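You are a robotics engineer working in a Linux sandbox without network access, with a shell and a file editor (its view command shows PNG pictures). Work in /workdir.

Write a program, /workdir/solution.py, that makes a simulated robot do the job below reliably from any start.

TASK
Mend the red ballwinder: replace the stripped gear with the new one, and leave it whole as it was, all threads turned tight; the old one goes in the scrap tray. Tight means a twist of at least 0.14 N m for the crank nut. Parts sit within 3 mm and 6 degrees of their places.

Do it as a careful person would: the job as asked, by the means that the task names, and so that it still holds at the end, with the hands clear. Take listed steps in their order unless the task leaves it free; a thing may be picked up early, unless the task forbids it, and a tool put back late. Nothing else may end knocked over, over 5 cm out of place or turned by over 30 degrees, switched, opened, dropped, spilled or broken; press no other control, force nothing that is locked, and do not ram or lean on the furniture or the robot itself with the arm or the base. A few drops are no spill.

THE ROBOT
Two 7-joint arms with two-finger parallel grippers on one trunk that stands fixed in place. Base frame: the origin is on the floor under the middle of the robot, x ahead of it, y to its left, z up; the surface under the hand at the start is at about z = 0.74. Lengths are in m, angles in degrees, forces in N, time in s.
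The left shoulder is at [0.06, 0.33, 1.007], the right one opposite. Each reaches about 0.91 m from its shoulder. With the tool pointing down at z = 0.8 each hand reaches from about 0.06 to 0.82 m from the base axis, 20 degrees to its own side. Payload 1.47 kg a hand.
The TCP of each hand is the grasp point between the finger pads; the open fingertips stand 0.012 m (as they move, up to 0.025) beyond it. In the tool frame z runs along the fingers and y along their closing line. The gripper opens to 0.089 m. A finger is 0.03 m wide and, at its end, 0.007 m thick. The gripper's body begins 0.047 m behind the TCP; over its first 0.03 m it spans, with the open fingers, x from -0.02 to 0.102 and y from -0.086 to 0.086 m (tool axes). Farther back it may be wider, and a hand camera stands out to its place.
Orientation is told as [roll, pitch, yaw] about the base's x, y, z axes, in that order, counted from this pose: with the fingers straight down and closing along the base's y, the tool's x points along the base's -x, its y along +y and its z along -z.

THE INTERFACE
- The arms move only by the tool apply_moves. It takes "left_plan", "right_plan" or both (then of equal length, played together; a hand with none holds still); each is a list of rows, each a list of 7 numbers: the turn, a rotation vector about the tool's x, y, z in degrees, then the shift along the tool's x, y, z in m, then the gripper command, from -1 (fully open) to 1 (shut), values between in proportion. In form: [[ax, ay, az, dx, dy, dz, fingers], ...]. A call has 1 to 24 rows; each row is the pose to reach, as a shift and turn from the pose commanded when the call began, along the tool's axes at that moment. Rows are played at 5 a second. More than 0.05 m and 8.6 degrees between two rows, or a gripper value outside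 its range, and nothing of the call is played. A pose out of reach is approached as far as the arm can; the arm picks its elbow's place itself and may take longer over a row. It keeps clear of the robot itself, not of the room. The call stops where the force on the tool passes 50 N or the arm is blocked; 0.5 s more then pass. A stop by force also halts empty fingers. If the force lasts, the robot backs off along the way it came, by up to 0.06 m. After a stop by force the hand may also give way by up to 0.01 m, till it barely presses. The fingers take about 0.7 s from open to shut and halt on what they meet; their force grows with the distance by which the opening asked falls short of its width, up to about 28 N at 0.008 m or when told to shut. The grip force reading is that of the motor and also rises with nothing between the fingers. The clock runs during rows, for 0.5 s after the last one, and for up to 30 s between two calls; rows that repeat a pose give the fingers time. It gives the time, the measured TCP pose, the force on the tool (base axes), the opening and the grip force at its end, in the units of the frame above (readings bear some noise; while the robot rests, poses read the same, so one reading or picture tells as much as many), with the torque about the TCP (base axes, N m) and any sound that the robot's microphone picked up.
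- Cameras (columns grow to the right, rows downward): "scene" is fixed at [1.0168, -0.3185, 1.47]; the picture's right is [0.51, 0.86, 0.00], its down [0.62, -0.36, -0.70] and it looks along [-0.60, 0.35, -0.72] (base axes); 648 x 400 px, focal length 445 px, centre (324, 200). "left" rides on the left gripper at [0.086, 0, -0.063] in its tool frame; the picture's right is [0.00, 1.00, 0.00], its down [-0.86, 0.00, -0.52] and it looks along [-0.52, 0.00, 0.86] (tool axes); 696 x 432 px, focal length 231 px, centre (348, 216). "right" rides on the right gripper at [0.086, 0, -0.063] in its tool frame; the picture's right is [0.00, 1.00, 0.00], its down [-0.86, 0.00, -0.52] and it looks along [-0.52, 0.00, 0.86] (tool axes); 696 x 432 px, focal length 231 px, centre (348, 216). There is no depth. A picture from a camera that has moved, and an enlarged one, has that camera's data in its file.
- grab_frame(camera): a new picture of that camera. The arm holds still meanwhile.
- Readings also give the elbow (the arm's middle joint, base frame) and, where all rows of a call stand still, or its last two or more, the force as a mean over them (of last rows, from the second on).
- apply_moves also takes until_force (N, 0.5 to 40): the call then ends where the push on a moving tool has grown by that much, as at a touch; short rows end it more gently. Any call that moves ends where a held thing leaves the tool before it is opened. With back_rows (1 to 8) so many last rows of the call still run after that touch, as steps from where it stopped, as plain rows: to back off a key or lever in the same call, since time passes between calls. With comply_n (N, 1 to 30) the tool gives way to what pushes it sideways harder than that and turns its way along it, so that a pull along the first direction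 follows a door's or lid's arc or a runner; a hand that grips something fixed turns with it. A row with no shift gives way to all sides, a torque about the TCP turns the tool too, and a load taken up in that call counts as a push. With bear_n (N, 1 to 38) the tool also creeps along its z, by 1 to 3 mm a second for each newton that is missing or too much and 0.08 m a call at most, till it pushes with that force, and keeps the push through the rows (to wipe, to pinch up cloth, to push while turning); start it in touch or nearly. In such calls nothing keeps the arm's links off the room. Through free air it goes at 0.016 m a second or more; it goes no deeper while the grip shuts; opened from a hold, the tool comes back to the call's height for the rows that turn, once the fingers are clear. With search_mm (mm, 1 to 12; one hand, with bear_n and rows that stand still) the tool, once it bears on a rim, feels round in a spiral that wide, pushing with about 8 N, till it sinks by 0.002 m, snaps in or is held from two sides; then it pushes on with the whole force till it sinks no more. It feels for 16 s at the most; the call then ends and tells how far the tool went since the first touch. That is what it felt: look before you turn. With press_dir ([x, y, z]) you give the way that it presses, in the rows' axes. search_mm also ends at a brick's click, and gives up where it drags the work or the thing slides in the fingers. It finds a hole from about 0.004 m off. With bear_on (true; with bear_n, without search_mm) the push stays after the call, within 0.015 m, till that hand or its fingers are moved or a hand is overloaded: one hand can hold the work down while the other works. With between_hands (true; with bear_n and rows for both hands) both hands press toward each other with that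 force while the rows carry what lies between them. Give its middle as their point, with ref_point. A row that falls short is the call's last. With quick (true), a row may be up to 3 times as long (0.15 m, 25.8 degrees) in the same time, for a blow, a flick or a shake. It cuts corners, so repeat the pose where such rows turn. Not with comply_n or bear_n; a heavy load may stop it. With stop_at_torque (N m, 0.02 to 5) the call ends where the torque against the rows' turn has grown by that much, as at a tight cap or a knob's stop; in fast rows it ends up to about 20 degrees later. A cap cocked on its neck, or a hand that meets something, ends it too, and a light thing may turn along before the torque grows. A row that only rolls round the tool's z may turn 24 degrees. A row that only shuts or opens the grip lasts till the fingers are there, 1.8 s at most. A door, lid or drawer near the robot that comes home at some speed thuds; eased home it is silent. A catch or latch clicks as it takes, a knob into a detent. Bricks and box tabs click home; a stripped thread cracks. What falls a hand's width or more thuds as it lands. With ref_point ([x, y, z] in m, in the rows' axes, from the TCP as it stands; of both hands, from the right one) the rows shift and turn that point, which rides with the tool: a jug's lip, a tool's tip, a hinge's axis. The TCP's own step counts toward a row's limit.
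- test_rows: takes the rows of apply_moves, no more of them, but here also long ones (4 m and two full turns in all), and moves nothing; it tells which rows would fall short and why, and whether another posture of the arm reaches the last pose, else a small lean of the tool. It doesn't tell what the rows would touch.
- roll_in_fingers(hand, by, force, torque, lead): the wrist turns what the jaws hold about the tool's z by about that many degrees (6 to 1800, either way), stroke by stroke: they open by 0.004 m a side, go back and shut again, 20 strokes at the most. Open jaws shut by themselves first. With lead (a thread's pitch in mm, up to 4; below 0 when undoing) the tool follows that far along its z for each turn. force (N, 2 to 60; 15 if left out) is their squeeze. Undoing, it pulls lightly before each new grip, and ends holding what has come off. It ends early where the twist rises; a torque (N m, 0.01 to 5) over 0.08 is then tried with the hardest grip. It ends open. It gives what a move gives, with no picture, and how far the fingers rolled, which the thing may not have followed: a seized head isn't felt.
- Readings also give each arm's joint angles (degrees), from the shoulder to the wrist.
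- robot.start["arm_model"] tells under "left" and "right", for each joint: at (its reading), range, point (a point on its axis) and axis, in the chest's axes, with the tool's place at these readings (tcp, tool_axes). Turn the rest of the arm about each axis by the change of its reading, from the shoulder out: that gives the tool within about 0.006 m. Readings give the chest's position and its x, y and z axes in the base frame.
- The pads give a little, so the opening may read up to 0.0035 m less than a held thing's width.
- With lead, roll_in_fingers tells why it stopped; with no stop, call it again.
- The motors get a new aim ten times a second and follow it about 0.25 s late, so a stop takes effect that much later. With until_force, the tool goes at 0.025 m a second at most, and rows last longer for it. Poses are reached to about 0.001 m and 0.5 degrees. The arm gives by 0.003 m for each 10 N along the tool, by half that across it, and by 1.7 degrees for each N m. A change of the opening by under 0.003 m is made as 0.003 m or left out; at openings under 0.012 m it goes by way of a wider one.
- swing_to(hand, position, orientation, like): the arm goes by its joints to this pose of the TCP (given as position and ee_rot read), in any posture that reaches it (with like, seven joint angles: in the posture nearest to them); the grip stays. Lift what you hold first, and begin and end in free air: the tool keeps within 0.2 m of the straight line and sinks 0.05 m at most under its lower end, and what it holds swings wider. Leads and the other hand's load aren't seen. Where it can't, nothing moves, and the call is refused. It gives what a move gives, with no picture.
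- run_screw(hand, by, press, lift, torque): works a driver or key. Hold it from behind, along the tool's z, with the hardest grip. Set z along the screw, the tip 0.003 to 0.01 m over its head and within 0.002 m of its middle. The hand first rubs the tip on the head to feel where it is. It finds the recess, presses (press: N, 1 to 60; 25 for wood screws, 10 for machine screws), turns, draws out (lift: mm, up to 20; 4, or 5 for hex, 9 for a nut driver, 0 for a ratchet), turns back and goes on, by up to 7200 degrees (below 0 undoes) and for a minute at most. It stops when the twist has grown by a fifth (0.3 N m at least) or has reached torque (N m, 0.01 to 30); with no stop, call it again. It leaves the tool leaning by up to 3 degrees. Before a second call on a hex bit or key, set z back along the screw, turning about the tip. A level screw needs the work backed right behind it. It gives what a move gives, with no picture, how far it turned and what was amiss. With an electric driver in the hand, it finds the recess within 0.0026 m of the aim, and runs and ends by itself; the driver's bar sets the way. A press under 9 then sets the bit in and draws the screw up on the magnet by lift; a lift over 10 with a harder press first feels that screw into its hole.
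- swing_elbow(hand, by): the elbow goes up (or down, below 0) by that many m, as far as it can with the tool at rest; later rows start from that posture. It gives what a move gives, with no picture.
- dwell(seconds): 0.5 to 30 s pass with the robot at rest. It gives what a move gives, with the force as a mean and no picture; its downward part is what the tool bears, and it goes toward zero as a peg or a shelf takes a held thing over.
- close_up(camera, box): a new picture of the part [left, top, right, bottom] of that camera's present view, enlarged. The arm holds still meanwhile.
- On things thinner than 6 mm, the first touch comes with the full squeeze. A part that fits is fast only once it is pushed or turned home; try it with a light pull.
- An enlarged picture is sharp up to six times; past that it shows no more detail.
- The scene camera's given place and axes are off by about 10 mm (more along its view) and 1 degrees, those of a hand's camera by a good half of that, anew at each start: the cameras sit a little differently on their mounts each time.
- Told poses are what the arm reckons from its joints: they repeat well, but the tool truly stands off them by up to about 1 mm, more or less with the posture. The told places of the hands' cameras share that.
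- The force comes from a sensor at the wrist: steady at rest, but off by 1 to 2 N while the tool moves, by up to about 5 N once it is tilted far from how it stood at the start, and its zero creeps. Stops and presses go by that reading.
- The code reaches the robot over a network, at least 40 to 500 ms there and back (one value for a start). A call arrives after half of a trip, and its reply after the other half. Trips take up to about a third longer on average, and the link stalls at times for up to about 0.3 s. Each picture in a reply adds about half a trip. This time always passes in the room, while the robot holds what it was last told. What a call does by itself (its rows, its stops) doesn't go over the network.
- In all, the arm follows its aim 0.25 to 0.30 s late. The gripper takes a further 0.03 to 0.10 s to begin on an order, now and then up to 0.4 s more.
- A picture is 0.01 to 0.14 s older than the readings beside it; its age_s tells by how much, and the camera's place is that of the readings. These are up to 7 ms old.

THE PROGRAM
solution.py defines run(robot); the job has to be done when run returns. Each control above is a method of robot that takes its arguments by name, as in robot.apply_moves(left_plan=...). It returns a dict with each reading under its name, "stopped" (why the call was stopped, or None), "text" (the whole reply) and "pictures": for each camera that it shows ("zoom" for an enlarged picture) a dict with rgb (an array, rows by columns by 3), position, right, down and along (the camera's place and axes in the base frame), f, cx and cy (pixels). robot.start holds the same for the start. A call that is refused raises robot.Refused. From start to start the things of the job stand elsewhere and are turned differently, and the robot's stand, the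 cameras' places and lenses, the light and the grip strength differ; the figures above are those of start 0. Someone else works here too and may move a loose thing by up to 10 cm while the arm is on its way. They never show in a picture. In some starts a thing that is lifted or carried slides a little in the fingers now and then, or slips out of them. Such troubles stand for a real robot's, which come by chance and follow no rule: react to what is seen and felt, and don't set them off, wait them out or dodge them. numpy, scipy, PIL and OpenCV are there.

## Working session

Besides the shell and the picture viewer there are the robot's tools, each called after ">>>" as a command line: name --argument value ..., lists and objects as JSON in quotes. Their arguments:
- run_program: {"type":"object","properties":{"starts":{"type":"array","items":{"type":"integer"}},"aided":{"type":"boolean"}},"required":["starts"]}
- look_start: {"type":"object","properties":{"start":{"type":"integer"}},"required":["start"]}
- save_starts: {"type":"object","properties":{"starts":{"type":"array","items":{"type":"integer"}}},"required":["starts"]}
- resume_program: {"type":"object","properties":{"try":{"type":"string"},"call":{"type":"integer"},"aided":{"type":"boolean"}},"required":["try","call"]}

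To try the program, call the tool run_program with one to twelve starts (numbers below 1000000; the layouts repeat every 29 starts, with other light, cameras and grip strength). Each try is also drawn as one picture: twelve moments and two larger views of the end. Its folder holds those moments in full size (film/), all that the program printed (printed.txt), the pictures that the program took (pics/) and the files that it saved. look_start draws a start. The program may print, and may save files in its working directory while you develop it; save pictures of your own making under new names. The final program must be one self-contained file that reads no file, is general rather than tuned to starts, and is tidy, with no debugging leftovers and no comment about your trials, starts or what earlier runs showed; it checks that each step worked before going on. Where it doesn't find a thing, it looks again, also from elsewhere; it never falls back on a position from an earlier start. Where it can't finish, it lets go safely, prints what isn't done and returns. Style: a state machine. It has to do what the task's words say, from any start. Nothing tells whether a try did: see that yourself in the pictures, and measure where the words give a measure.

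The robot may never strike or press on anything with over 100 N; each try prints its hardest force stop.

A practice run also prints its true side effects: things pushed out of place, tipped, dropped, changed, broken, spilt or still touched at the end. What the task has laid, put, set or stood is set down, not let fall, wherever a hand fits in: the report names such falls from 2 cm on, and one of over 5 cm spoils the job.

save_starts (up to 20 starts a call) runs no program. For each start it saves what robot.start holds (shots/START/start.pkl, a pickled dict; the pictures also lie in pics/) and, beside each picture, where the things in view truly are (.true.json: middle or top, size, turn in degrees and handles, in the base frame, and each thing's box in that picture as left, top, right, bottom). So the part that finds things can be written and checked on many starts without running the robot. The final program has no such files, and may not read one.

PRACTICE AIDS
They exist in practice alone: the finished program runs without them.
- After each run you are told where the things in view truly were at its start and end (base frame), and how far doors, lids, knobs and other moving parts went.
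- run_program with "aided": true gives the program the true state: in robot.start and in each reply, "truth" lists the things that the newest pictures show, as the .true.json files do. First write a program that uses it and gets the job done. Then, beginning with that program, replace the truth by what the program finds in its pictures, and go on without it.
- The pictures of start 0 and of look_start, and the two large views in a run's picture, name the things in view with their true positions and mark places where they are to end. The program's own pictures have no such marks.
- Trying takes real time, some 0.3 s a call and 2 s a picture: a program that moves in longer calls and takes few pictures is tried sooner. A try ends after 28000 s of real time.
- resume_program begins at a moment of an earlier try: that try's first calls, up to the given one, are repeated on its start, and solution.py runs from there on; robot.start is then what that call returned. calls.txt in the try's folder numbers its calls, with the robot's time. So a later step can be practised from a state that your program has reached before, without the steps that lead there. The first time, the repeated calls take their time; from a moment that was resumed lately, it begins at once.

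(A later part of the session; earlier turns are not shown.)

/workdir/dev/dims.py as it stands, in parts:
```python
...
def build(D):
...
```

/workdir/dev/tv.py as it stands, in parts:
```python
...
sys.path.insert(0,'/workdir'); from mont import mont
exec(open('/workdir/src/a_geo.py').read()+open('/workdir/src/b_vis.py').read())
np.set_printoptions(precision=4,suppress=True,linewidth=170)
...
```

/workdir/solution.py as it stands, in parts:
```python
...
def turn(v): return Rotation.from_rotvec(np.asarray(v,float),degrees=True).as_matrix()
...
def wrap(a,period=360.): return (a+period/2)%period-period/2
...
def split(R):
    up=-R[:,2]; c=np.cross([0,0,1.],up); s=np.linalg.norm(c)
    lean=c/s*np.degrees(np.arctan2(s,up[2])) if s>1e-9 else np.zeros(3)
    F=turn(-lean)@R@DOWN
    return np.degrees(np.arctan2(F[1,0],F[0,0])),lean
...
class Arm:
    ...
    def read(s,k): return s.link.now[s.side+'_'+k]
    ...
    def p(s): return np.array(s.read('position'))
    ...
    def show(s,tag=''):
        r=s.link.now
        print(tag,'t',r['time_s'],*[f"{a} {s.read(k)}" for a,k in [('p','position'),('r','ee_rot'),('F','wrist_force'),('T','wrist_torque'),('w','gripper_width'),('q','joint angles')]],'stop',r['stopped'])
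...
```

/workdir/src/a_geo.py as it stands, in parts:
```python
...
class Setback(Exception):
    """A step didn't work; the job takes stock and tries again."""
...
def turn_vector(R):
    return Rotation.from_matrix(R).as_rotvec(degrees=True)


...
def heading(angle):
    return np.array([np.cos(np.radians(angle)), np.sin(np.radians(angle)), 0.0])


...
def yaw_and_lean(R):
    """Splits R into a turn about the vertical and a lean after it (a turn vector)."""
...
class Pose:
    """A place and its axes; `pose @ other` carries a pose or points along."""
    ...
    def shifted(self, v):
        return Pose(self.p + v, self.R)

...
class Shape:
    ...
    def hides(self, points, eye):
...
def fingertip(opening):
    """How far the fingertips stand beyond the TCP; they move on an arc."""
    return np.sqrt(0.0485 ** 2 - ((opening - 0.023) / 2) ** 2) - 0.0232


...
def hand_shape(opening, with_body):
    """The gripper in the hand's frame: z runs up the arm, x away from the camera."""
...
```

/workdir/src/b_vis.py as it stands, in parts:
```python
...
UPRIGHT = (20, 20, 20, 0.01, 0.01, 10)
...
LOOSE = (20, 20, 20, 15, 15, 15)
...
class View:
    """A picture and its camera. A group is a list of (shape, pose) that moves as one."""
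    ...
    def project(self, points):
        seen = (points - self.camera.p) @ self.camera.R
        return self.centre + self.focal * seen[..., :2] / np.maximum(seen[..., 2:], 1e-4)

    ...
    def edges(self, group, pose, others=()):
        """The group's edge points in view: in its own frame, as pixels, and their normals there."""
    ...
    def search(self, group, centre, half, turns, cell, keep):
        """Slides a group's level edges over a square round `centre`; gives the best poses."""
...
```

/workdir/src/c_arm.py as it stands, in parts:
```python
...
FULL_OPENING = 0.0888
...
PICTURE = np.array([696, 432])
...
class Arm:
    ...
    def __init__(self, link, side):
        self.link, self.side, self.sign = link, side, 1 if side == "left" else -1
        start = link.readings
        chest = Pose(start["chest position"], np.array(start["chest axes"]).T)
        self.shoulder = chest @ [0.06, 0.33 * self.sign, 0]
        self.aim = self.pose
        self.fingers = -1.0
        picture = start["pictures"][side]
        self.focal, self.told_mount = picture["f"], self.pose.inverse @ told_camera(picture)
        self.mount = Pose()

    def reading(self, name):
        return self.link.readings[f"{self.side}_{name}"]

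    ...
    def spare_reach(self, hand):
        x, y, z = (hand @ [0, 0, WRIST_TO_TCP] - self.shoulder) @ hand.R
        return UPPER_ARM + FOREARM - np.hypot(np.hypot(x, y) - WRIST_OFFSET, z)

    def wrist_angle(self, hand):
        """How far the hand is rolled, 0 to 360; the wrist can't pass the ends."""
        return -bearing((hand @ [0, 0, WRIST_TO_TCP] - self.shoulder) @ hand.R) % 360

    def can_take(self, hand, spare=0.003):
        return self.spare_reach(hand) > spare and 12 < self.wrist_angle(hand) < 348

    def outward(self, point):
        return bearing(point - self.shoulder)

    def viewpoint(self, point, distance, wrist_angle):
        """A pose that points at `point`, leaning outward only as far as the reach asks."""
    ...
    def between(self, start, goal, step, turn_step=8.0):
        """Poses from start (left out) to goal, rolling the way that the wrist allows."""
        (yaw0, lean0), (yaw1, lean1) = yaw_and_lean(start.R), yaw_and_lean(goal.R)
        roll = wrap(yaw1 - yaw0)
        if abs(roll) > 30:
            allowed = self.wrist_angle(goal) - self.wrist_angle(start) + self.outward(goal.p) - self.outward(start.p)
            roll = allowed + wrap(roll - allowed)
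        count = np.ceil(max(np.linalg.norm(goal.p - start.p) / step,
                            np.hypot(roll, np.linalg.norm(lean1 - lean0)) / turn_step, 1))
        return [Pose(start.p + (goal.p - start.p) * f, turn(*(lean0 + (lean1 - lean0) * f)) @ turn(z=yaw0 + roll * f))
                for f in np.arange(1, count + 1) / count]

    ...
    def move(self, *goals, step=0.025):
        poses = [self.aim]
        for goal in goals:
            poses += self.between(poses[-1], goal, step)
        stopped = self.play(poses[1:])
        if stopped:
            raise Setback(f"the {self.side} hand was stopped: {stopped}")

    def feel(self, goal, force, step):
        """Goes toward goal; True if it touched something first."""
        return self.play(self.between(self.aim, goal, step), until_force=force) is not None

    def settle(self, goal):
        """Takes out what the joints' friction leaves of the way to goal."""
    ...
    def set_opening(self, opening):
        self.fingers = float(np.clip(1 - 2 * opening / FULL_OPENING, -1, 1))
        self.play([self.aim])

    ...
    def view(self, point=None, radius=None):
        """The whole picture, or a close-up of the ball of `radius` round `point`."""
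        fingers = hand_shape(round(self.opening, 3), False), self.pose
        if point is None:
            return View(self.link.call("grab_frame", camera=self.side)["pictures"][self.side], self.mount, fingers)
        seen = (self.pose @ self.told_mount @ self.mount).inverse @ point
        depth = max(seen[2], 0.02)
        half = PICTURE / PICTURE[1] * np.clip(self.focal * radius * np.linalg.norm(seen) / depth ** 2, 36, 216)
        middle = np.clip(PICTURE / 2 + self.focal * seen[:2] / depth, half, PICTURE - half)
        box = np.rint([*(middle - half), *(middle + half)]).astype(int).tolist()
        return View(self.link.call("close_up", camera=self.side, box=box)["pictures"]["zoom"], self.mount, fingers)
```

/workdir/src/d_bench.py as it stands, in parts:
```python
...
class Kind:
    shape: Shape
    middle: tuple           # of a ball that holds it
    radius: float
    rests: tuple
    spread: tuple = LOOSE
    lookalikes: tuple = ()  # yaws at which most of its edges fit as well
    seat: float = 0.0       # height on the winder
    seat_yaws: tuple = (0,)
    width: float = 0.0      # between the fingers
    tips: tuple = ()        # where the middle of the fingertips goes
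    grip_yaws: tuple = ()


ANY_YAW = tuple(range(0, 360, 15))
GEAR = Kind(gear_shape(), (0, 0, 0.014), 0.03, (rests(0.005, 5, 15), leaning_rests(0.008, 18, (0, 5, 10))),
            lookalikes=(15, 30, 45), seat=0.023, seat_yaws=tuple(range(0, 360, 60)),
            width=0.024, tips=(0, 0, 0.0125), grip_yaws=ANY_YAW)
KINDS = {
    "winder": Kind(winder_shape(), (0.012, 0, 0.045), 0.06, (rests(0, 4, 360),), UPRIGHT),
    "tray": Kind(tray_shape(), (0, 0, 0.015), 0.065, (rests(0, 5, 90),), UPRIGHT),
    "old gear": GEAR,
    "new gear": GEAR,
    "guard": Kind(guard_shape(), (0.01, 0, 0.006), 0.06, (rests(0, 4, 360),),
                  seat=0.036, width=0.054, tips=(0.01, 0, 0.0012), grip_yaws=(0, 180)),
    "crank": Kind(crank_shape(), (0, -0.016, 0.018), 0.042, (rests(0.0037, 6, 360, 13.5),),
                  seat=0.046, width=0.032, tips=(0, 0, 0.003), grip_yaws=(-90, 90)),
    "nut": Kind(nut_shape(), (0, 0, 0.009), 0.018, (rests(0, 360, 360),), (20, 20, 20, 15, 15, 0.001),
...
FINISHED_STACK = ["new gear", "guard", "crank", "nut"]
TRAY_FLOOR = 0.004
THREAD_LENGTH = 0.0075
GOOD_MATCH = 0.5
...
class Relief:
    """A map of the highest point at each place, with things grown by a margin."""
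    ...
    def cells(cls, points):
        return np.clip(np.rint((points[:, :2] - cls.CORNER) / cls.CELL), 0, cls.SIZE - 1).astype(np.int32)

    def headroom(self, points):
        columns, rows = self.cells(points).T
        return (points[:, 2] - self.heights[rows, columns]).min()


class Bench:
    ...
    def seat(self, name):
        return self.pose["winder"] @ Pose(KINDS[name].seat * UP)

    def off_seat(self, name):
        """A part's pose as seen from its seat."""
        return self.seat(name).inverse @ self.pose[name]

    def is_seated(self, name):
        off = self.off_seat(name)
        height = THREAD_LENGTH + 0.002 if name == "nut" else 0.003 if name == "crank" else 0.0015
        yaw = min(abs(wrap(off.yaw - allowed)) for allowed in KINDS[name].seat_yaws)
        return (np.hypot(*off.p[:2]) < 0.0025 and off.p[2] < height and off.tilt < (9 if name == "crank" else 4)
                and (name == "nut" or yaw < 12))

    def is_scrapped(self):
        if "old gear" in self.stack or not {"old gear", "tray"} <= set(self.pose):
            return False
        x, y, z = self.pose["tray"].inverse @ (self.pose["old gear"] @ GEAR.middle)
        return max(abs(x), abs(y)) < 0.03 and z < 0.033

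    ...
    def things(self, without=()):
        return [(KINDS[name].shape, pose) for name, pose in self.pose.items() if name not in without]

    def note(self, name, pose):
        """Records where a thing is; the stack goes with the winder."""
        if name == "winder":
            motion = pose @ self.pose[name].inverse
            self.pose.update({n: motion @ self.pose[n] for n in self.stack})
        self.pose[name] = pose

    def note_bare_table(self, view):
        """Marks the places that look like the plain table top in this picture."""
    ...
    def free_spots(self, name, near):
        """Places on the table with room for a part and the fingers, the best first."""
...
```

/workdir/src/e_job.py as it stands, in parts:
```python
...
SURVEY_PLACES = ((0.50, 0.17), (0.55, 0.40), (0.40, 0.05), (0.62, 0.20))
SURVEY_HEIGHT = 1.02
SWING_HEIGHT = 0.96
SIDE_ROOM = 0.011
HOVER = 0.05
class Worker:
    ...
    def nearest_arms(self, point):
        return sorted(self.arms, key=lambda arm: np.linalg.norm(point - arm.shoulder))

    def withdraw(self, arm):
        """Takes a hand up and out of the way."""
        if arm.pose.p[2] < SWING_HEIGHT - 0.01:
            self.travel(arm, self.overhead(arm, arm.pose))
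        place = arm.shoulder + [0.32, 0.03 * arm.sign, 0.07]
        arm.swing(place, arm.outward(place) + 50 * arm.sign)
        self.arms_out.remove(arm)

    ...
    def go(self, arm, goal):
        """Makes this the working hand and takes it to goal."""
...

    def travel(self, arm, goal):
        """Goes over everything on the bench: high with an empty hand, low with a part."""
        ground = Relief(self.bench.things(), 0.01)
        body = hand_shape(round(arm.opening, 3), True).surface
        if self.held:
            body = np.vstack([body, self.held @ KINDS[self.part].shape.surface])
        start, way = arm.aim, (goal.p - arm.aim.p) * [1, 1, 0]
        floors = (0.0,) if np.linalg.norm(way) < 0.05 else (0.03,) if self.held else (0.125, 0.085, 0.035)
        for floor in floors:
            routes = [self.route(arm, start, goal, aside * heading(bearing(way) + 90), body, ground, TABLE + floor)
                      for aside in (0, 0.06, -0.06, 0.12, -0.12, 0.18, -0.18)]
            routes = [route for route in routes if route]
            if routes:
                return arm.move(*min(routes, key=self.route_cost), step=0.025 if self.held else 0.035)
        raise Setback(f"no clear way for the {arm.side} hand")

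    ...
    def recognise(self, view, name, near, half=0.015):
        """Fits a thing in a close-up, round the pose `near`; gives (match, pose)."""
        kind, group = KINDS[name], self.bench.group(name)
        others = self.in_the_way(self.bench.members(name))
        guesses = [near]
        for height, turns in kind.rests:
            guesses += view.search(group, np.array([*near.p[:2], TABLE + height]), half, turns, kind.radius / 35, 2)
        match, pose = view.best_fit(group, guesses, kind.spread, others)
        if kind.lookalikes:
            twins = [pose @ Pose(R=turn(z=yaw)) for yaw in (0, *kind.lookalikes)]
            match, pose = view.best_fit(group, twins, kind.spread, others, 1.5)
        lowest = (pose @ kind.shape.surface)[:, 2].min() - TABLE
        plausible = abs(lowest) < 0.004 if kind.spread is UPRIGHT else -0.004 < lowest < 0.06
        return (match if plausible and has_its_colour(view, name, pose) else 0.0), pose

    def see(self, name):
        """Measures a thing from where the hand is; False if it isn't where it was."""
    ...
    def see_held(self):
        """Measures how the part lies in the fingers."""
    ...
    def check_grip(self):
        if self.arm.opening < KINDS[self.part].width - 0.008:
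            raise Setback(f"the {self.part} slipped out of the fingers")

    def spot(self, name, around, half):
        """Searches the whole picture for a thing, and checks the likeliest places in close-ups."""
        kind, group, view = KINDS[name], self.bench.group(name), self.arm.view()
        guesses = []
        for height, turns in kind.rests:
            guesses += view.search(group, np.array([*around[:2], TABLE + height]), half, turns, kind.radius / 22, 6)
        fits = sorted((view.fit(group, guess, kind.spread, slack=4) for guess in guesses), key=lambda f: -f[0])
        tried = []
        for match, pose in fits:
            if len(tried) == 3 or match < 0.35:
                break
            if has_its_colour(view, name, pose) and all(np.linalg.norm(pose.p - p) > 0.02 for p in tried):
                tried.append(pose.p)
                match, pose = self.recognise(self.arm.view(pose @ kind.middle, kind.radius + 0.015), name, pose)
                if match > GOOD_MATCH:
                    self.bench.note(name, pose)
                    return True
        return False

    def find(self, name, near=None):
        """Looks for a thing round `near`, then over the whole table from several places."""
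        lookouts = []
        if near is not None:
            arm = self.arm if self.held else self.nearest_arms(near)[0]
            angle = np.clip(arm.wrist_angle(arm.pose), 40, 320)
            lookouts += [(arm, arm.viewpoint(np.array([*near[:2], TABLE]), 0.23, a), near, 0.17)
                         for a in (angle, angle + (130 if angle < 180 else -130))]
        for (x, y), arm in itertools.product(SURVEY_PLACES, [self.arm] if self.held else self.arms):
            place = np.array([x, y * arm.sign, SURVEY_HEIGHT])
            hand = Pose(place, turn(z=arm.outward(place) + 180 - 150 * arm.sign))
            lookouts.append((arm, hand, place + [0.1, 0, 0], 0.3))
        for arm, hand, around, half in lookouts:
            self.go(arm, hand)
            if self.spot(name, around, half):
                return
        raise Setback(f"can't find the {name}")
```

```bash
cd /workdir && python3 - <<'E'
import re
def sub(f,a,b,n=1):
    s=open(f).read(); assert s.count(a)>=1,(f,a); open(f,'w').write(s.replace(a,b) if n==0 else s.replace(a,b,n))
# arm
sub('src/c_arm.py','''        self.mount = Pose()

''','''        self.mount, self.calibrated = Pose(), False

''')
sub('src/c_arm.py','''        if abs(roll) > 30:
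            allowed = self.wrist_angle(goal) - self.wrist_angle(start) + self.outward(goal.p) - self.outward(start.p)
''','''        if abs(roll) > 30:
            joint = 180 + self.sign * self.reading("joint angles")[6]
            begin = joint + wrap(self.wrist_angle(start) - joint) if start is self.aim else self.wrist_angle(start)
            allowed = self.wrist_angle(goal) - begin + self.outward(goal.p) - self.outward(start.p)
''')
sub('src/c_arm.py','''    def can_take(self, hand, spare=0.003):
        return self.spare_reach(hand) > spare and 12 < self.wrist_angle(hand) < 348
''','''    def strain(self, hand):
        """How awkward a pose is for this arm; endless if it can't take it."""
        spare, rolled = self.spare_reach(hand), abs(self.wrist_angle(hand) - 180)
        if spare < 0.003 or rolled > 168:
            return np.inf
        return hand.tilt / 20 + max(0, 0.03 - spare) * 60 + max(0, rolled - 130) / 40
''')
sub('src/c_arm.py','''        self.aim = self.pose
        return reply
''','''        self.aim = self.pose
        self.fingers = 1.0 if self.reading("grasp_force") > 5 else 1 - 2 * self.opening / FULL_OPENING
        return reply["stopped"] or ""

    def camera(self, hand):
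        return hand @ self.told_mount @ self.mount
''')
sub('src/c_arm.py','seen = (self.pose @ self.told_mount @ self.mount).inverse @ point','seen = self.camera(self.pose).inverse @ point')
# bench
sub('src/d_bench.py','''    grip_yaws: tuple = ()
''','''    grip_yaws: tuple = ()
    pitches: tuple = (0,)
    entry: float = SPINDLE_TOP  # height at which it begins to fit closely
    rest: Pose = Pose()     # how it lies on the table

    def grips(self):
        """Ways to hold it: (its pose in the hand's frame, how poor a grip that is)."""
        for (rank, yaw), pitch in itertools.product(enumerate(self.grip_yaws), self.pitches):
            tips = Pose(self.tips + 0.015 * abs(np.sin(np.radians(pitch))) * UP, turn(z=yaw) @ turn(y=pitch))
            second_best = rank if len(self.grip_yaws) == 2 else 0
            yield (tips @ Pose(fingertip(self.width) * UP)).inverse, (pitch / 8) ** 2 + second_best
''')
sub('src/d_bench.py','tips=(0, 0, 0.0125), grip_yaws=ANY_YAW)','tips=(0, 0, 0.0125), grip_yaws=ANY_YAW, pitches=(0, -6, 6, -12, 12, -18, 18))')
sub('src/d_bench.py','tips=(0.01, 0, 0.0012), grip_yaws=(0, 180)),','tips=(0.01, 0, 0.0012), grip_yaws=(0, 180), entry=0.047),')
sub('src/d_bench.py','tips=(0, 0, 0.003), grip_yaws=(-90, 90)),','''tips=(0, 0, 0.003), grip_yaws=(-90, 90), pitches=(0, -6, 6, -12, 12),
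                  entry=0.066, rest=Pose(0.0037 * UP, turn(x=13.5))),''')
# worker
sub('src/e_job.py','''        guesses = [near]
        for height, turns in kind.rests:
            guesses += view.search(group, np.array([*near.p[:2], TABLE + height]), half, turns, kind.radius / 35, 2)
''','''        guesses, doubt = [near], 0 if self.arm.calibrated else 0.012
        for (height, turns), error in itertools.product(kind.rests, np.arange(-doubt, doubt + MM, 0.006)):
            centre = np.array([*near.p[:2], TABLE + height + error])
            guesses += view.search(group, centre, half + doubt, turns, kind.radius / 35, 2)
''')
sub('src/e_job.py','''        plausible = abs(lowest) < 0.004 if kind.spread is UPRIGHT else -0.004 < lowest < 0.06
''','''        plausible = -0.004 - 2 * doubt < lowest < (0.004 + 2 * doubt if kind.spread is UPRIGHT else 0.06)
''')
sub('src/e_job.py','''    def spot(self, name, around, half):''','''    def lookout(self, name, near):
        """A pose close to `near` from which the camera sees a thing past the part in hand."""
        arm, kind, bench = self.arm, KINDS[name], self.bench
        marks = bench.pose[name] @ kind.shape.points
        weights = np.exp(-np.linalg.norm(marks - near @ self.held.p, axis=1) / 0.025)
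        ground, body = Relief(bench.things(), 0.005), self.outline(arm.opening, self.held)
        best, best_score = near, -np.inf
        for way, distance in itertools.product(range(0, 360, 45), (0.015, 0.03, 0.045, 0.06)):
            hand = near.shifted(distance * heading(near.yaw + way))
            if arm.spare_reach(hand) > 0.003 and ground.headroom(hand @ body) > 0.003:
                camera = arm.camera(hand)
                x, y, z = (camera.inverse @ marks).T
                seen = (np.abs([x, y]).T * arm.focal < z[:, None] * PICTURE * 0.45).all(1)
                for shape, pose in [(hand_shape(round(arm.opening, 3), False), hand), *bench.things(),
                                    (KINDS[self.part].shape, hand @ self.held)]:
                    seen[seen] = ~shape.hides(pose.inverse @ marks[seen], pose.inverse @ camera.p)
                score = weights[seen].sum() / weights.sum() - 2 * distance
                if score > best_score:
                    best, best_score = hand, score
        return best

    def spot(self, name, around, half):''')
sub('src/e_job.py','''        body = hand_shape(round(arm.opening, 3), True).surface
        if self.held:
            body = np.vstack([body, self.held @ KINDS[self.part].shape.surface])
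''','''        body = self.outline(arm.opening, self.held)
''')
sub('src/e_job.py','''    def travel(self, arm, goal):''','''    def outline(self, opening, held=None):
        """Points all over the gripper and the part in it, in the hand's frame."""
        body = hand_shape(round(opening, 3), True).surface
        return np.vstack([body, held @ KINDS[self.part].shape.surface]) if held else body

    def travel(self, arm, goal):''')
sub('src/e_job.py','''    def spot(self, name, around, half):
''','''    def spot(self, name, around, half, view):
''')
sub('src/e_job.py','kind, group, view = KINDS[name], self.bench.group(name), self.arm.view()','kind, group = KINDS[name], self.bench.group(name)')
sub('src/e_job.py','''        for (x, y), arm in itertools.product(SURVEY_PLACES, [self.arm] if self.held else self.arms):
            place = np.array([x, y * arm.sign, SURVEY_HEIGHT])
            hand = Pose(place, turn(z=arm.outward(place) + 180 - 150 * arm.sign))
            lookouts.append((arm, hand, place + [0.1, 0, 0], 0.3))
        for arm, hand, around, half in lookouts:
            self.go(arm, hand)
            if self.spot(name, around, half):
                return
        raise Setback(f"can't find the {name}")
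''','''        for place, arm in itertools.product(SURVEY_PLACES, [self.arm] if self.held else self.arms):
            hand = self.survey_pose(arm, place)
            lookouts.append((arm, hand, hand.p + [0.1, 0, 0], 0.3))
        for arm, hand, around, half in lookouts:
            self.go(arm, hand)
            if self.spot(name, around, half, arm.view()):
                return
        raise Setback(f"can't find the {name}")

    @staticmethod
    def survey_pose(arm, place):
        place = np.array([place[0], place[1] * arm.sign, SURVEY_HEIGHT])
        return Pose(place, turn(z=arm.outward(place) + 180 - 160 * arm.sign))

    def calibrate_camera(self, arm):
        """Finds how the camera truly sits on its hand, from four views of the winder."""
        bench, group, sightings = self.bench, self.bench.group("winder"), []
        middle = bench.pose["winder"] @ KINDS["winder"].middle
        for angle, distance in ((40, 0.16), (130, 0.12), (220, 0.15), (310, 0.12)):
            self.go(arm, arm.viewpoint(middle, distance, angle * arm.sign))
            view = arm.view(middle, 0.08)
            match, pose = self.recognise(view, "winder", bench.pose["winder"])
            if match < GOOD_MATCH:
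                raise Setback("the winder isn't where it was")
            _, pose = view.fit(group, pose, LOOSE, slack=1)
            sightings.append((view, *view.edges(group, pose)[:2]))
        mount, winder, error = solve_mount(sightings, pose)
        if error > 0.8 * MM:
            raise Setback("the views of the winder don't agree")
        arm.mount, arm.calibrated = mount, True
        bench.note("winder", winder)
''')
open('src/b_vis.py','a').write('''

def solve_mount(sightings, guess):
    """The camera's mounting error and the pose on the table of the thing that all sightings show."""
    def unpack(d):
        return Pose.step(d[:6]), Pose([*guess.p[:2] + d[6:8] * MM, TABLE], turn(z=guess.yaw + d[8]))

    def misses(d):
        mount, pose = unpack(d)
        for view, points, pixels in sightings:
            view.camera = view.told @ mount
            yield (view.project(pose @ points) - pixels) * np.linalg.norm(pose.p - view.camera.p) / view.focal

    def cost(d):
        return np.concatenate([d[:3] / 8, d[3:6], *(m.ravel() / np.sqrt(len(m)) / (0.03 * MM) for m in misses(d))])

    best = least_squares(cost, np.zeros(9)).x
    return *unpack(best), max(np.linalg.norm(m, axis=1).mean() for m in misses(best))
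''')
E
cat > src/f_run.py <<'E'


# ---------------------------------------------------------------- the job

PITCH = 1.25
TIGHT = 0.22
ON_THE_AXIS = 1.2 * MM
MOST_SETBACKS = 14
MOST_STEPS = 120


class State(enum.Enum):
    SURVEY = enum.auto()
    CHOOSE = enum.auto()
    UNSCREW = enum.auto()
    PICK = enum.auto()
    PUT_DOWN = enum.auto()
    FIT = enum.auto()
    TIGHTEN = enum.auto()
    INSPECT = enum.auto()
    RECOVER = enum.auto()
    GIVE_UP = enum.auto()
    DONE = enum.auto()


class Job(Worker):
    """The state machine: each state is the method of its name and returns the next state."""

    def __init__(self, robot):
        super().__init__(robot)
        self.nut_is_tight = False
        self.setbacks = 0
        self.lost = {"winder": None}    # things to look for, and where they were last

    def work(self):
        state = State.SURVEY
        for step in itertools.count():
            if state is State.DONE:
                return
            if step == MOST_STEPS:
                state = State.GIVE_UP
            try:
                state = getattr(self, state.name.lower())()
            except Setback as setback:
                print(f"{state.name}: {setback}")
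                state = State.DONE if state is State.GIVE_UP else State.RECOVER

    # -- planning

    def destination(self):
        """Where the part goes next: the tray, the spindle or the table."""
        below = [name for name in self.bench.stack if name != self.part]
        if self.part == "old gear":
            return "tray"
        if below + [self.part] == FINISHED_STACK[:len(below) + 1] and all(map(self.bench.is_seated, below)):
            return "winder"
        return "table"

    def placements(self, destination):
        """Poses that the part may be put in, each with a cost."""
        bench, kind = self.bench, KINDS[self.part]
        if destination == "winder":
            return [(bench.seat(self.part) @ Pose(R=turn(z=yaw)), 0) for yaw in kind.seat_yaws]
        if destination == "tray":
            spots = [bench.pose["tray"] @ [x, y, TRAY_FLOOR] for x in (0, -0.01, 0.01) for y in (0, -0.01, 0.01)]
        else:
            near = bench.pose["winder"].p * [1, 0.5, 1] - [0.13, 0, 0]
            spots = [spot for spot in bench.free_spots(self.part, near)
                     if all(arm.spare_reach(Pose(spot + 0.08 * UP)) > 0.02 for arm in self.arms)][:30]
        yaw = (bench.pose.get(self.part) or self.arm.pose @ self.held).yaw
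        return [(Pose(spot, turn(z=yaw + extra)) @ kind.rest, rank / 10 + abs(extra) / 200)
                for rank, spot in enumerate(spots) for extra in range(-180, 180, 30)]

    def best_placement(self, arm, held, placements, ground):
        """The cheapest hand pose that puts the part, held like this, in one of its places."""
        body, options = self.outline(KINDS[self.part].width + SIDE_ROOM), []
        for pose, cost in placements:
            hand = pose @ held.inverse
            options.append((cost + max(arm.strain(hand), arm.strain(hand.shifted(0.06 * UP))), hand))
        for cost, hand in sorted(options, key=lambda option: option[0]):
            if cost < np.inf and ground.headroom(hand @ body) > 0:
                return cost, hand
        return np.inf, None

    def plan_grip(self, arms):
        """The arm and the grip that serve both to take the part and to put it where it goes."""
        bench, kind = self.bench, KINDS[self.part]
        ground = Relief(bench.things(without=[self.part]), 0.002)
        body, options = self.outline(kind.width + SIDE_ROOM), []
        for arm, (held, poorness) in itertools.product(arms, kind.grips()):
            hand = bench.pose[self.part] @ held.inverse
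            roll = abs(arm.wrist_angle(hand) - arm.wrist_angle(arm.pose)) if arm in self.arms_out else 200
            strain = max(arm.strain(hand), arm.strain(hand.shifted(0.06 * UP)))
            options.append((poorness + strain + roll / 300, arm, held, hand))
        options.sort(key=lambda option: option[0])
        for destination in (self.destination(), "table"):
            placements, best = self.placements(destination), (np.inf, None, None)
            for cost, arm, held, hand in options:
                if cost < best[0] and ground.headroom(hand @ body) > 0:
                    total = cost + self.best_placement(arm, held, placements, ground)[0]
                    best = min(best, (total, arm, held), key=lambda option: option[0])
                    if destination == "table" and best[1]:
                        break
            if best[1]:
                return best[1:]
        raise Setback(f"no way to grip the {self.part}")

    def plan_placement(self, destination):
        ground = Relief(self.bench.things(), 0.002)
        return self.best_placement(self.arm, self.held, self.placements(destination), ground)[1]

    # -- shared steps

    def look_at(self, name):
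        """Measures a thing from where the hand is, and reports it lost if it isn't there."""
        if not self.see(name):
            name = "winder" if name in self.bench.stack else name
            self.lost[name] = self.bench.pose[name].p
            raise Setback(f"the {name} isn't where it was")

    def straddle(self):
        """Brings open fingers down on both sides of the part; gives the planned grip."""
        bench, kind = self.bench, KINDS[self.part]
        arm, held = self.plan_grip(self.arms)
        for _ in range(4):
            planned = bench.pose[self.part] @ held.inverse
            self.go(arm, planned @ Pose(HOVER * UP))
            arm.set_opening(kind.width + SIDE_ROOM)
            self.look_at(self.part)
            arm, held = self.plan_grip(self.arms)
            hand = bench.pose[self.part] @ held.inverse
            shift, angle = hand.gap(planned)
            if arm is self.arm and shift < 0.012 and angle < 20:
                break
        else:
            raise Setback(f"the {self.part} is somewhere else at each look")
        arm.move(hand @ Pose(0.03 * UP))
        if arm.feel(hand, 5, 0.003) and arm.pose.gap(hand)[0] > 0.002:
            raise Setback(f"the fingers met something on the way to the {self.part}")
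        arm.settle(hand)
        return held

    def take(self, held):
        """Books the part as being in the hand."""
        self.held = held
        del self.bench.pose[self.part]
        if self.part in self.bench.stack:
            self.bench.stack.remove(self.part)

    def release(self, on_spindle=False):
        """Opens the fingers and books the part as lying where they left it."""
        pose = self.arm.pose @ self.held
        self.arm.set_opening(KINDS[self.part].width + SIDE_ROOM)
        self.book(pose, on_spindle)

    def book(self, pose, on_spindle):
        self.bench.pose[self.part], self.held = pose, None
        if on_spindle:
            self.bench.stack.append(self.part)

    def back_off(self):
        self.arm.move(self.arm.aim @ Pose(HOVER * UP), step=0.012)

    def lift_off_spindle(self):
        """Draws the held part straight up until it is clear of the spindle."""
        arm, winder = self.arm, self.bench.pose["winder"]
        part = arm.pose @ self.held
        if np.linalg.norm((part.p - winder.p)[:2]) > 0.02 or part.p[2] > TABLE + SPINDLE_TOP + 0.005:
            return
        upright = Pose([*(part.p[:2] if self.part == "guard" else winder.p[:2]), part.p[2] + 0.004], turn(z=part.yaw))
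        clear = Pose([*upright.p[:2], TABLE + SPINDLE_TOP + 0.008], upright.R)
        for goal in (upright, clear) if self.part == "crank" else (part.shifted((clear.p - part.p) * UP),):
            touched = arm.feel(goal @ self.held.inverse, 10, 0.004)
            self.check_grip()
            if touched:
                raise Setback(f"the {self.part} binds on the spindle")

    def lower(self, hand, near):
        """Lowers the held part, slowly for the last stretch; gives how far above `hand` it stopped."""
        arm = self.arm
        if not arm.feel(hand.shifted(near * UP), 4, 0.003):
            arm.feel(hand.shifted(-0.003 * UP), 3, 0.001)
        self.check_grip()
        return arm.pose.p[2] - hand.p[2]

    def centre_on_nut(self):
        """Levels the open hand round the nut, on the spindle's axis."""
        self.look_at("winder")
        kind, winder = KINDS["nut"], self.bench.pose["winder"]
        height = self.bench.pose["nut"].p[2] + kind.tips[2] + fingertip(kind.width)
        hand = Pose([*winder.p[:2], height], turn(z=self.arm.pose.yaw))
        if self.arm.pose.gap(hand)[0] > 0.005:
            raise Setback("the winder has moved under the hand")
        self.arm.settle(hand)

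    def roll_nut(self, by, torque):
        """Turns the nut with the wrist and books how far it should have gone; gives the reason for a stop."""
        before = self.arm.pose.p[2]
        stopped = self.arm.roll(by=by, force=22, lead=float(np.copysign(PITCH, by)), torque=torque)
        self.bench.pose["nut"] = self.bench.pose["nut"].shifted((self.arm.pose.p[2] - before) * UP)
        return stopped

    def nut_height(self):
        return self.bench.off_seat("nut").p[2]

    # -- states

    def survey(self):
        """Finds whatever is missing, and calibrates the cameras once the winder is found."""
        bench = self.bench
        for name in list(self.lost):
            self.find(name, self.lost[name])
            del self.lost[name]
        for arm in sorted(self.arms, key=lambda arm: arm is not self.arm):
            if not arm.calibrated:
                self.lost["winder"] = bench.pose["winder"].p
                self.calibrate_camera(arm)
                del self.lost["winder"]
                self.go(arm, self.survey_pose(arm, SURVEY_PLACES[0]))
                view = arm.view()
                bench.note_bare_table(view)
                for name in {"new gear", "tray"} - set(bench.pose):
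                    self.spot(name, arm.pose.p + [0.1, 0.1 * arm.sign, 0], 0.25, view)
        for name in {"new gear", "tray"} - set(bench.pose) - {self.part if self.held else None}:
            self.find(name)
        return State.CHOOSE

    def choose(self):
        """Decides on the next step from what is in the hand and on the spindle."""
        bench, stack = self.bench, self.bench.stack
        if self.held:
            return State.FIT if self.destination() == "winder" else State.PUT_DOWN
        if stack != FINISHED_STACK[:len(stack)] or not all(map(bench.is_seated, stack)):
            self.part, self.nut_is_tight = stack[-1], False
            return State.UNSCREW if self.part == "nut" else State.PICK
        if not bench.is_scrapped():
            self.part = "old gear"
            return State.PICK
        if stack != FINISHED_STACK:
            self.part = FINISHED_STACK[len(stack)]
            return State.PICK
        if not self.nut_is_tight:
            self.part = "nut"
            self.straddle()
            return State.TIGHTEN
        return State.INSPECT

    def unscrew(self):
        held = self.straddle()
        for by in (-40, -800, -800, -800, -500, -500):
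            self.centre_on_nut()
            if "come off" in self.roll_nut(by, 0.5):
                self.take(held)
                self.see_held()
                self.lift_off_spindle()
                return State.CHOOSE
        raise Setback("the nut doesn't come off")

    def pick(self):
        held = self.straddle()
        arm, kind = self.arm, KINDS[self.part]
        arm.set_opening(0)
        if not -0.004 < arm.opening - kind.width < 0.002:
            arm.set_opening(kind.width + SIDE_ROOM)
            raise Setback(f"the fingers didn't close on the {self.part}")
        was_on_spindle = self.part in self.bench.stack
        self.take(held)
        if was_on_spindle:
            self.see_held()
            self.lift_off_spindle()
        else:
            arm.move(arm.aim.shifted(0.025 * UP), step=0.008)
        self.see_held()
        return State.CHOOSE

    def put_down(self, destination=None):
        """Sets the held part down in the tray or on a free spot of the table."""
        destination = destination or self.destination()
        hand = self.plan_placement(destination)
        if hand and destination == "tray":
            self.go(self.arm, self.lookout("tray", hand.shifted(0.045 * UP)))
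            self.look_at("tray")
            hand = self.plan_placement("tray")
        if not hand:
            destination, hand = "table", self.plan_placement("table")
        if not hand:
            raise Setback(f"no room to put down the {self.part}")
        place = hand @ self.held
        self.go(self.arm, hand.shifted(0.02 * UP))
        self.see_held()
        hand = place @ self.held.inverse
        self.arm.move(hand.shifted(0.015 * UP))
        if self.lower(hand, 0.005) > 0.005:
            self.bench.bare[Relief.cells(place @ KINDS[self.part].shape.surface).T[::-1].tolist()] = False
            raise Setback(f"something is in the way of the {self.part}")
        self.release()
        self.back_off()
        self.look_at(self.part)
        return State.CHOOSE

    def fit(self):
        """Lowers the held part onto the spindle."""
        arm, kind = self.arm, KINDS[self.part]
        clear = (SPINDLE_TOP + 0.007 - kind.seat) * UP
        hand = self.plan_placement("winder")
        if hand:
            self.go(arm, self.lookout("winder", hand.shifted(clear)))
            self.look_at("winder")
            if self.destination() != "winder":
                return State.CHOOSE
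            planned, hand = hand, self.plan_placement("winder")
            if hand and planned.gap(hand)[0] > 0.02:
                return State.FIT
        if hand:
            self.go(arm, hand.shifted(clear))
            self.see_held()
            hand = hand @ Pose() if False else self.plan_placement("winder")
        off_axis = self.part == "nut" and (self.held.tilt > 3 or np.hypot(*self.held.p[:2]) > ON_THE_AXIS)
        if not hand or off_axis:
            return self.put_down("table")
        arm.move(hand.shifted(clear))
        entry = hand.shifted((kind.entry + 0.002 - kind.seat) * UP)
        if self.part == "nut":
            hand = hand.shifted(THREAD_LENGTH * UP)
        if arm.feel(entry, 4, 0.003):
            raise Setback(f"the {self.part} met something over the spindle")
        arm.settle(entry)
        if self.lower(hand, 0.003) > 0.002:
            raise Setback(f"the {self.part} doesn't go down on the spindle")
        if self.part == "nut":
            self.book(arm.pose @ self.held, True)
            self.roll_nut(360, TIGHT)
            return State.TIGHTEN
        self.release(True)
        self.back_off()
        self.look_at("winder")
        return State.CHOOSE

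    def tighten(self):
        """Runs the nut down its thread until the twist rises with the nut on its seat."""
        for _ in range(8):
            self.centre_on_nut()
            by = np.clip(self.nut_height() / MM / PITCH * 360 + 100, 140, 860)
            if "twist" in self.roll_nut(float(by), TIGHT):
                self.look_at("winder")
                self.nut_is_tight = self.nut_height() < 0.0012
                self.back_off()
                return State.CHOOSE
        raise Setback("the nut doesn't get tight")

    def inspect(self):
        """Looks at the finished winder and at the tray, then takes the hands away."""
        for name in ("winder", "tray"):
            middle = self.bench.pose[name] @ KINDS[name].middle
            arm = self.arm if self.arm.spare_reach(Pose(middle + 0.1 * UP)) > 0 else self.nearest_arms(middle)[0]
            self.go(arm, arm.viewpoint(middle, 0.13, np.clip(arm.wrist_angle(arm.pose), 40, 320)))
            self.look_at(name)
        self.look_at("old gear")
        if self.left_to_do():
            return State.CHOOSE
        self.withdraw(self.arm)
        print("Done: the new gear is in, the nut is tight and the old gear is in the tray.")
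        return State.DONE

    def recover(self):
        """Gets the hand clear and takes stock after a setback."""
        self.setbacks += 1
        if self.setbacks > MOST_SETBACKS:
            return State.GIVE_UP
        arm = self.arm
        if self.held and arm.opening < KINDS[self.part].width - 0.008:
            self.lost[self.part] = (arm.pose @ self.held).p
            self.held = None
        if self.held:
            self.lift_off_spindle()
        else:
            arm.set_opening(max(arm.opening, KINDS[self.part or "nut"].width + SIDE_ROOM))
        if arm.pose.p[2] < TABLE + 0.11:
            arm.move(arm.aim.shifted(0.02 * UP), step=0.008)
        return State.SURVEY

    def give_up(self):
        print("Not done:", "; ".join(self.left_to_do()) or "the last check")
        if self.held:
            self.put_down("table")
        for arm in list(self.arms_out):
            self.withdraw(arm)
        return State.DONE

    def left_to_do(self):
        bench = self.bench
        missing = [f"the {name} isn't fitted" for name in FINISHED_STACK
                   if name not in bench.stack or not bench.is_seated(name)]
        return missing + ["the nut isn't tight"] * (not self.nut_is_tight) + [
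            "the old gear isn't in the tray"] * (not bench.is_scrapped())


def run(robot):
    Job(robot).work()
E
sed -i 's/hand = hand @ Pose() if False else self.plan_placement("winder")/hand = self.plan_placement("winder")/' src/f_run.py
sed -i 's/^SIDE_ROOM = 0.011/SIDE_ROOM = 0.012/' src/e_job.py
cat > dev/trace.py <<'E'


# ================= development trace (not part of the final program)
import pickle, time, traceback, builtins
_log = open('my_log.txt', 'w'); _n = [0]; _job = [None]
def _fmt(p):
    if p is None: return 'None'
    y, l = yaw_and_lean(p.R)
    return '[%.1f %.1f %.1f] yaw %.1f lean (%.1f %.1f)' % (*(p.p * 1000), y, l[0], l[1])
def L(*a):
    t = _job[0].arms[0].link.readings['time_s'] if _job[0] else 0
    _log.write('%7.1f ' % t + ' '.join(_fmt(x) if isinstance(x, Pose) else ('%.3f' % x if isinstance(x, (float, np.floating)) else str(x)) for x in a) + '\n'); _log.flush()
def _wrap(cls, name, before=None, after=None):
    f = cls.__dict__[name]
    def g(self, *a, **k):
        if before: before(self, *a, **k)
        r = f(self, *a, **k)
        if after: after(self, r, *a, **k)
        return r
    setattr(cls, name, g)
def _save(self, v, *a):
    _n[0] += 1; v.tag = '%03d' % _n[0]; j = _job[0]
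    P = dict(v.picture); rgb = P.pop('rgb'); cv2.imwrite('my_%s.jpg' % v.tag, rgb[:, :, ::-1], [cv2.IMWRITE_JPEG_QUALITY, 97])
    T = lambda p: None if p is None else (p.p, p.R)
    pickle.dump(dict(P=P, mount=T(self.mount), hand=T(self.pose), opening=self.opening, side=self.side, part=j.part, held=T(j.held), calibrated=self.calibrated,
                     poses={k: T(p) for k, p in j.bench.pose.items()}, stack=list(j.bench.stack), truth=_truth[0]), open('my_%s.pkl' % v.tag, 'wb'))
    L('   pic', v.tag, self.side, self.pose)
    for t in _truth[0] or []:
        if 'centre' in t and t.get('yaw') is not None and TRUTH_LOG: L('        true', t['name'], t['centre'], t.get('yaw'), t.get('tilt'))
TRUTH_LOG = False
_truth = [None]
_wrap(View, '__init__', after=lambda s, r, picture, *a: setattr(s, 'picture', picture))
_wrap(Arm, 'view', after=_save)
def _call(self, r, control, **k):
    if 'truth' in r: _truth[0] = r['truth']
    if control in ('grab_frame', 'close_up'): return
    side = k.get('hand') or ('left' if 'left_plan' in k else 'right'); arm = _job[0].arms[side == 'right']
    extra = [x for x in r['text'].split('\n') if not x.startswith(('left_', 'right_', 'chest', 'time_s', 'truth'))]
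    L('      ', control[:5], side[0], len(k.get(side + '_plan', [])), {a: b for a, b in k.items() if 'plan' not in a and a not in ('hand', 'like', 'position', 'orientation')} or '', arm.pose, 'w %.1f' % (arm.opening * 1000),
      'F', arm.reading('wrist_force'), 'Tz', arm.reading('wrist_torque')[2], 'q', [int(q) for q in arm.reading('joint angles')], ' | '.join(extra)[:170])
_wrap(Link, 'call', after=_call)
_wrap(Worker, 'recognise', after=lambda s, r, v, name, *a: L('   recognise', name, r[0], r[1]))
_wrap(Worker, 'see_held', after=lambda s, r: L('   held', s.part, s.held))
def _stack(s, r, v):
    L('   stack', r, s.bench.pose['winder'])
    for n in s.bench.stack[::-1][:2]: L('        ', n, s.bench.off_seat(n), s.bench.is_seated(n))
_wrap(Worker, 'see_stack', after=_stack)
_wrap(Worker, 'calibrate_camera', after=lambda s, r, arm: L('   mount', arm.side, (arm.mount.p * 1000).round(2), turn_vector(arm.mount.R).round(2), s.bench.pose['winder']))
_sm = solve_mount
def solve_mount(*a):
    r = _sm(*a); L('   mount error mm', r[2] * 1000); return r
_bf = View.best_fit
def _best(self, group, guesses, *a, **k):
    r = _bf(self, group, guesses, *a, **k)
    nm = [n for n, kd in KINDS.items() if kd.shape is group[0][0]][-1]
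    L('     fit', getattr(self, 'tag', ''), nm, len(guesses), r[0]); return r
View.best_fit = _best
_wrap(Job, 'plan_grip', after=lambda s, r, *a: L('   grip', r[0].side, r[1], '->', s.destination()))
for _s in State:
    if _s.name.lower() in Job.__dict__:
        _wrap(Job, _s.name.lower(), before=lambda s, *a, _s=_s: L('==', _s.name, s.part, s.bench.stack, 'real %.0f cpu %.0f' % (time.time() - _t0, time.process_time() - _c0)))
def print(*a):
    L('!!', *a); builtins.print('%.0f' % _job[0].arms[0].link.readings['time_s'], *a)
_t0, _c0 = time.time(), time.process_time()
def run(robot):
    _job[0] = Job(robot)
    try:
        _job[0].work()
    except Exception:
        L(traceback.format_exc()); builtins.print(traceback.format_exc()[-900:])
    L('end real %.0f cpu %.0f' % (time.time() - _t0, time.process_time() - _c0))
E
cat > build.sh <<'E'
#!/bin/bash
# build.sh [dev file ...]: joins the sources into solution.py
cd /workdir; cat src/*.py "$@" > solution.py; python3 -m py_compile solution.py && wc -l solution.py
E
chmod +x build.sh; ./build.sh; python3 -m pyflakes solution.py 2>&1 | head; python3 --version
```

```text
1454 solution.py
python3.13: No module named pyflakes
Python 3.13.15
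```

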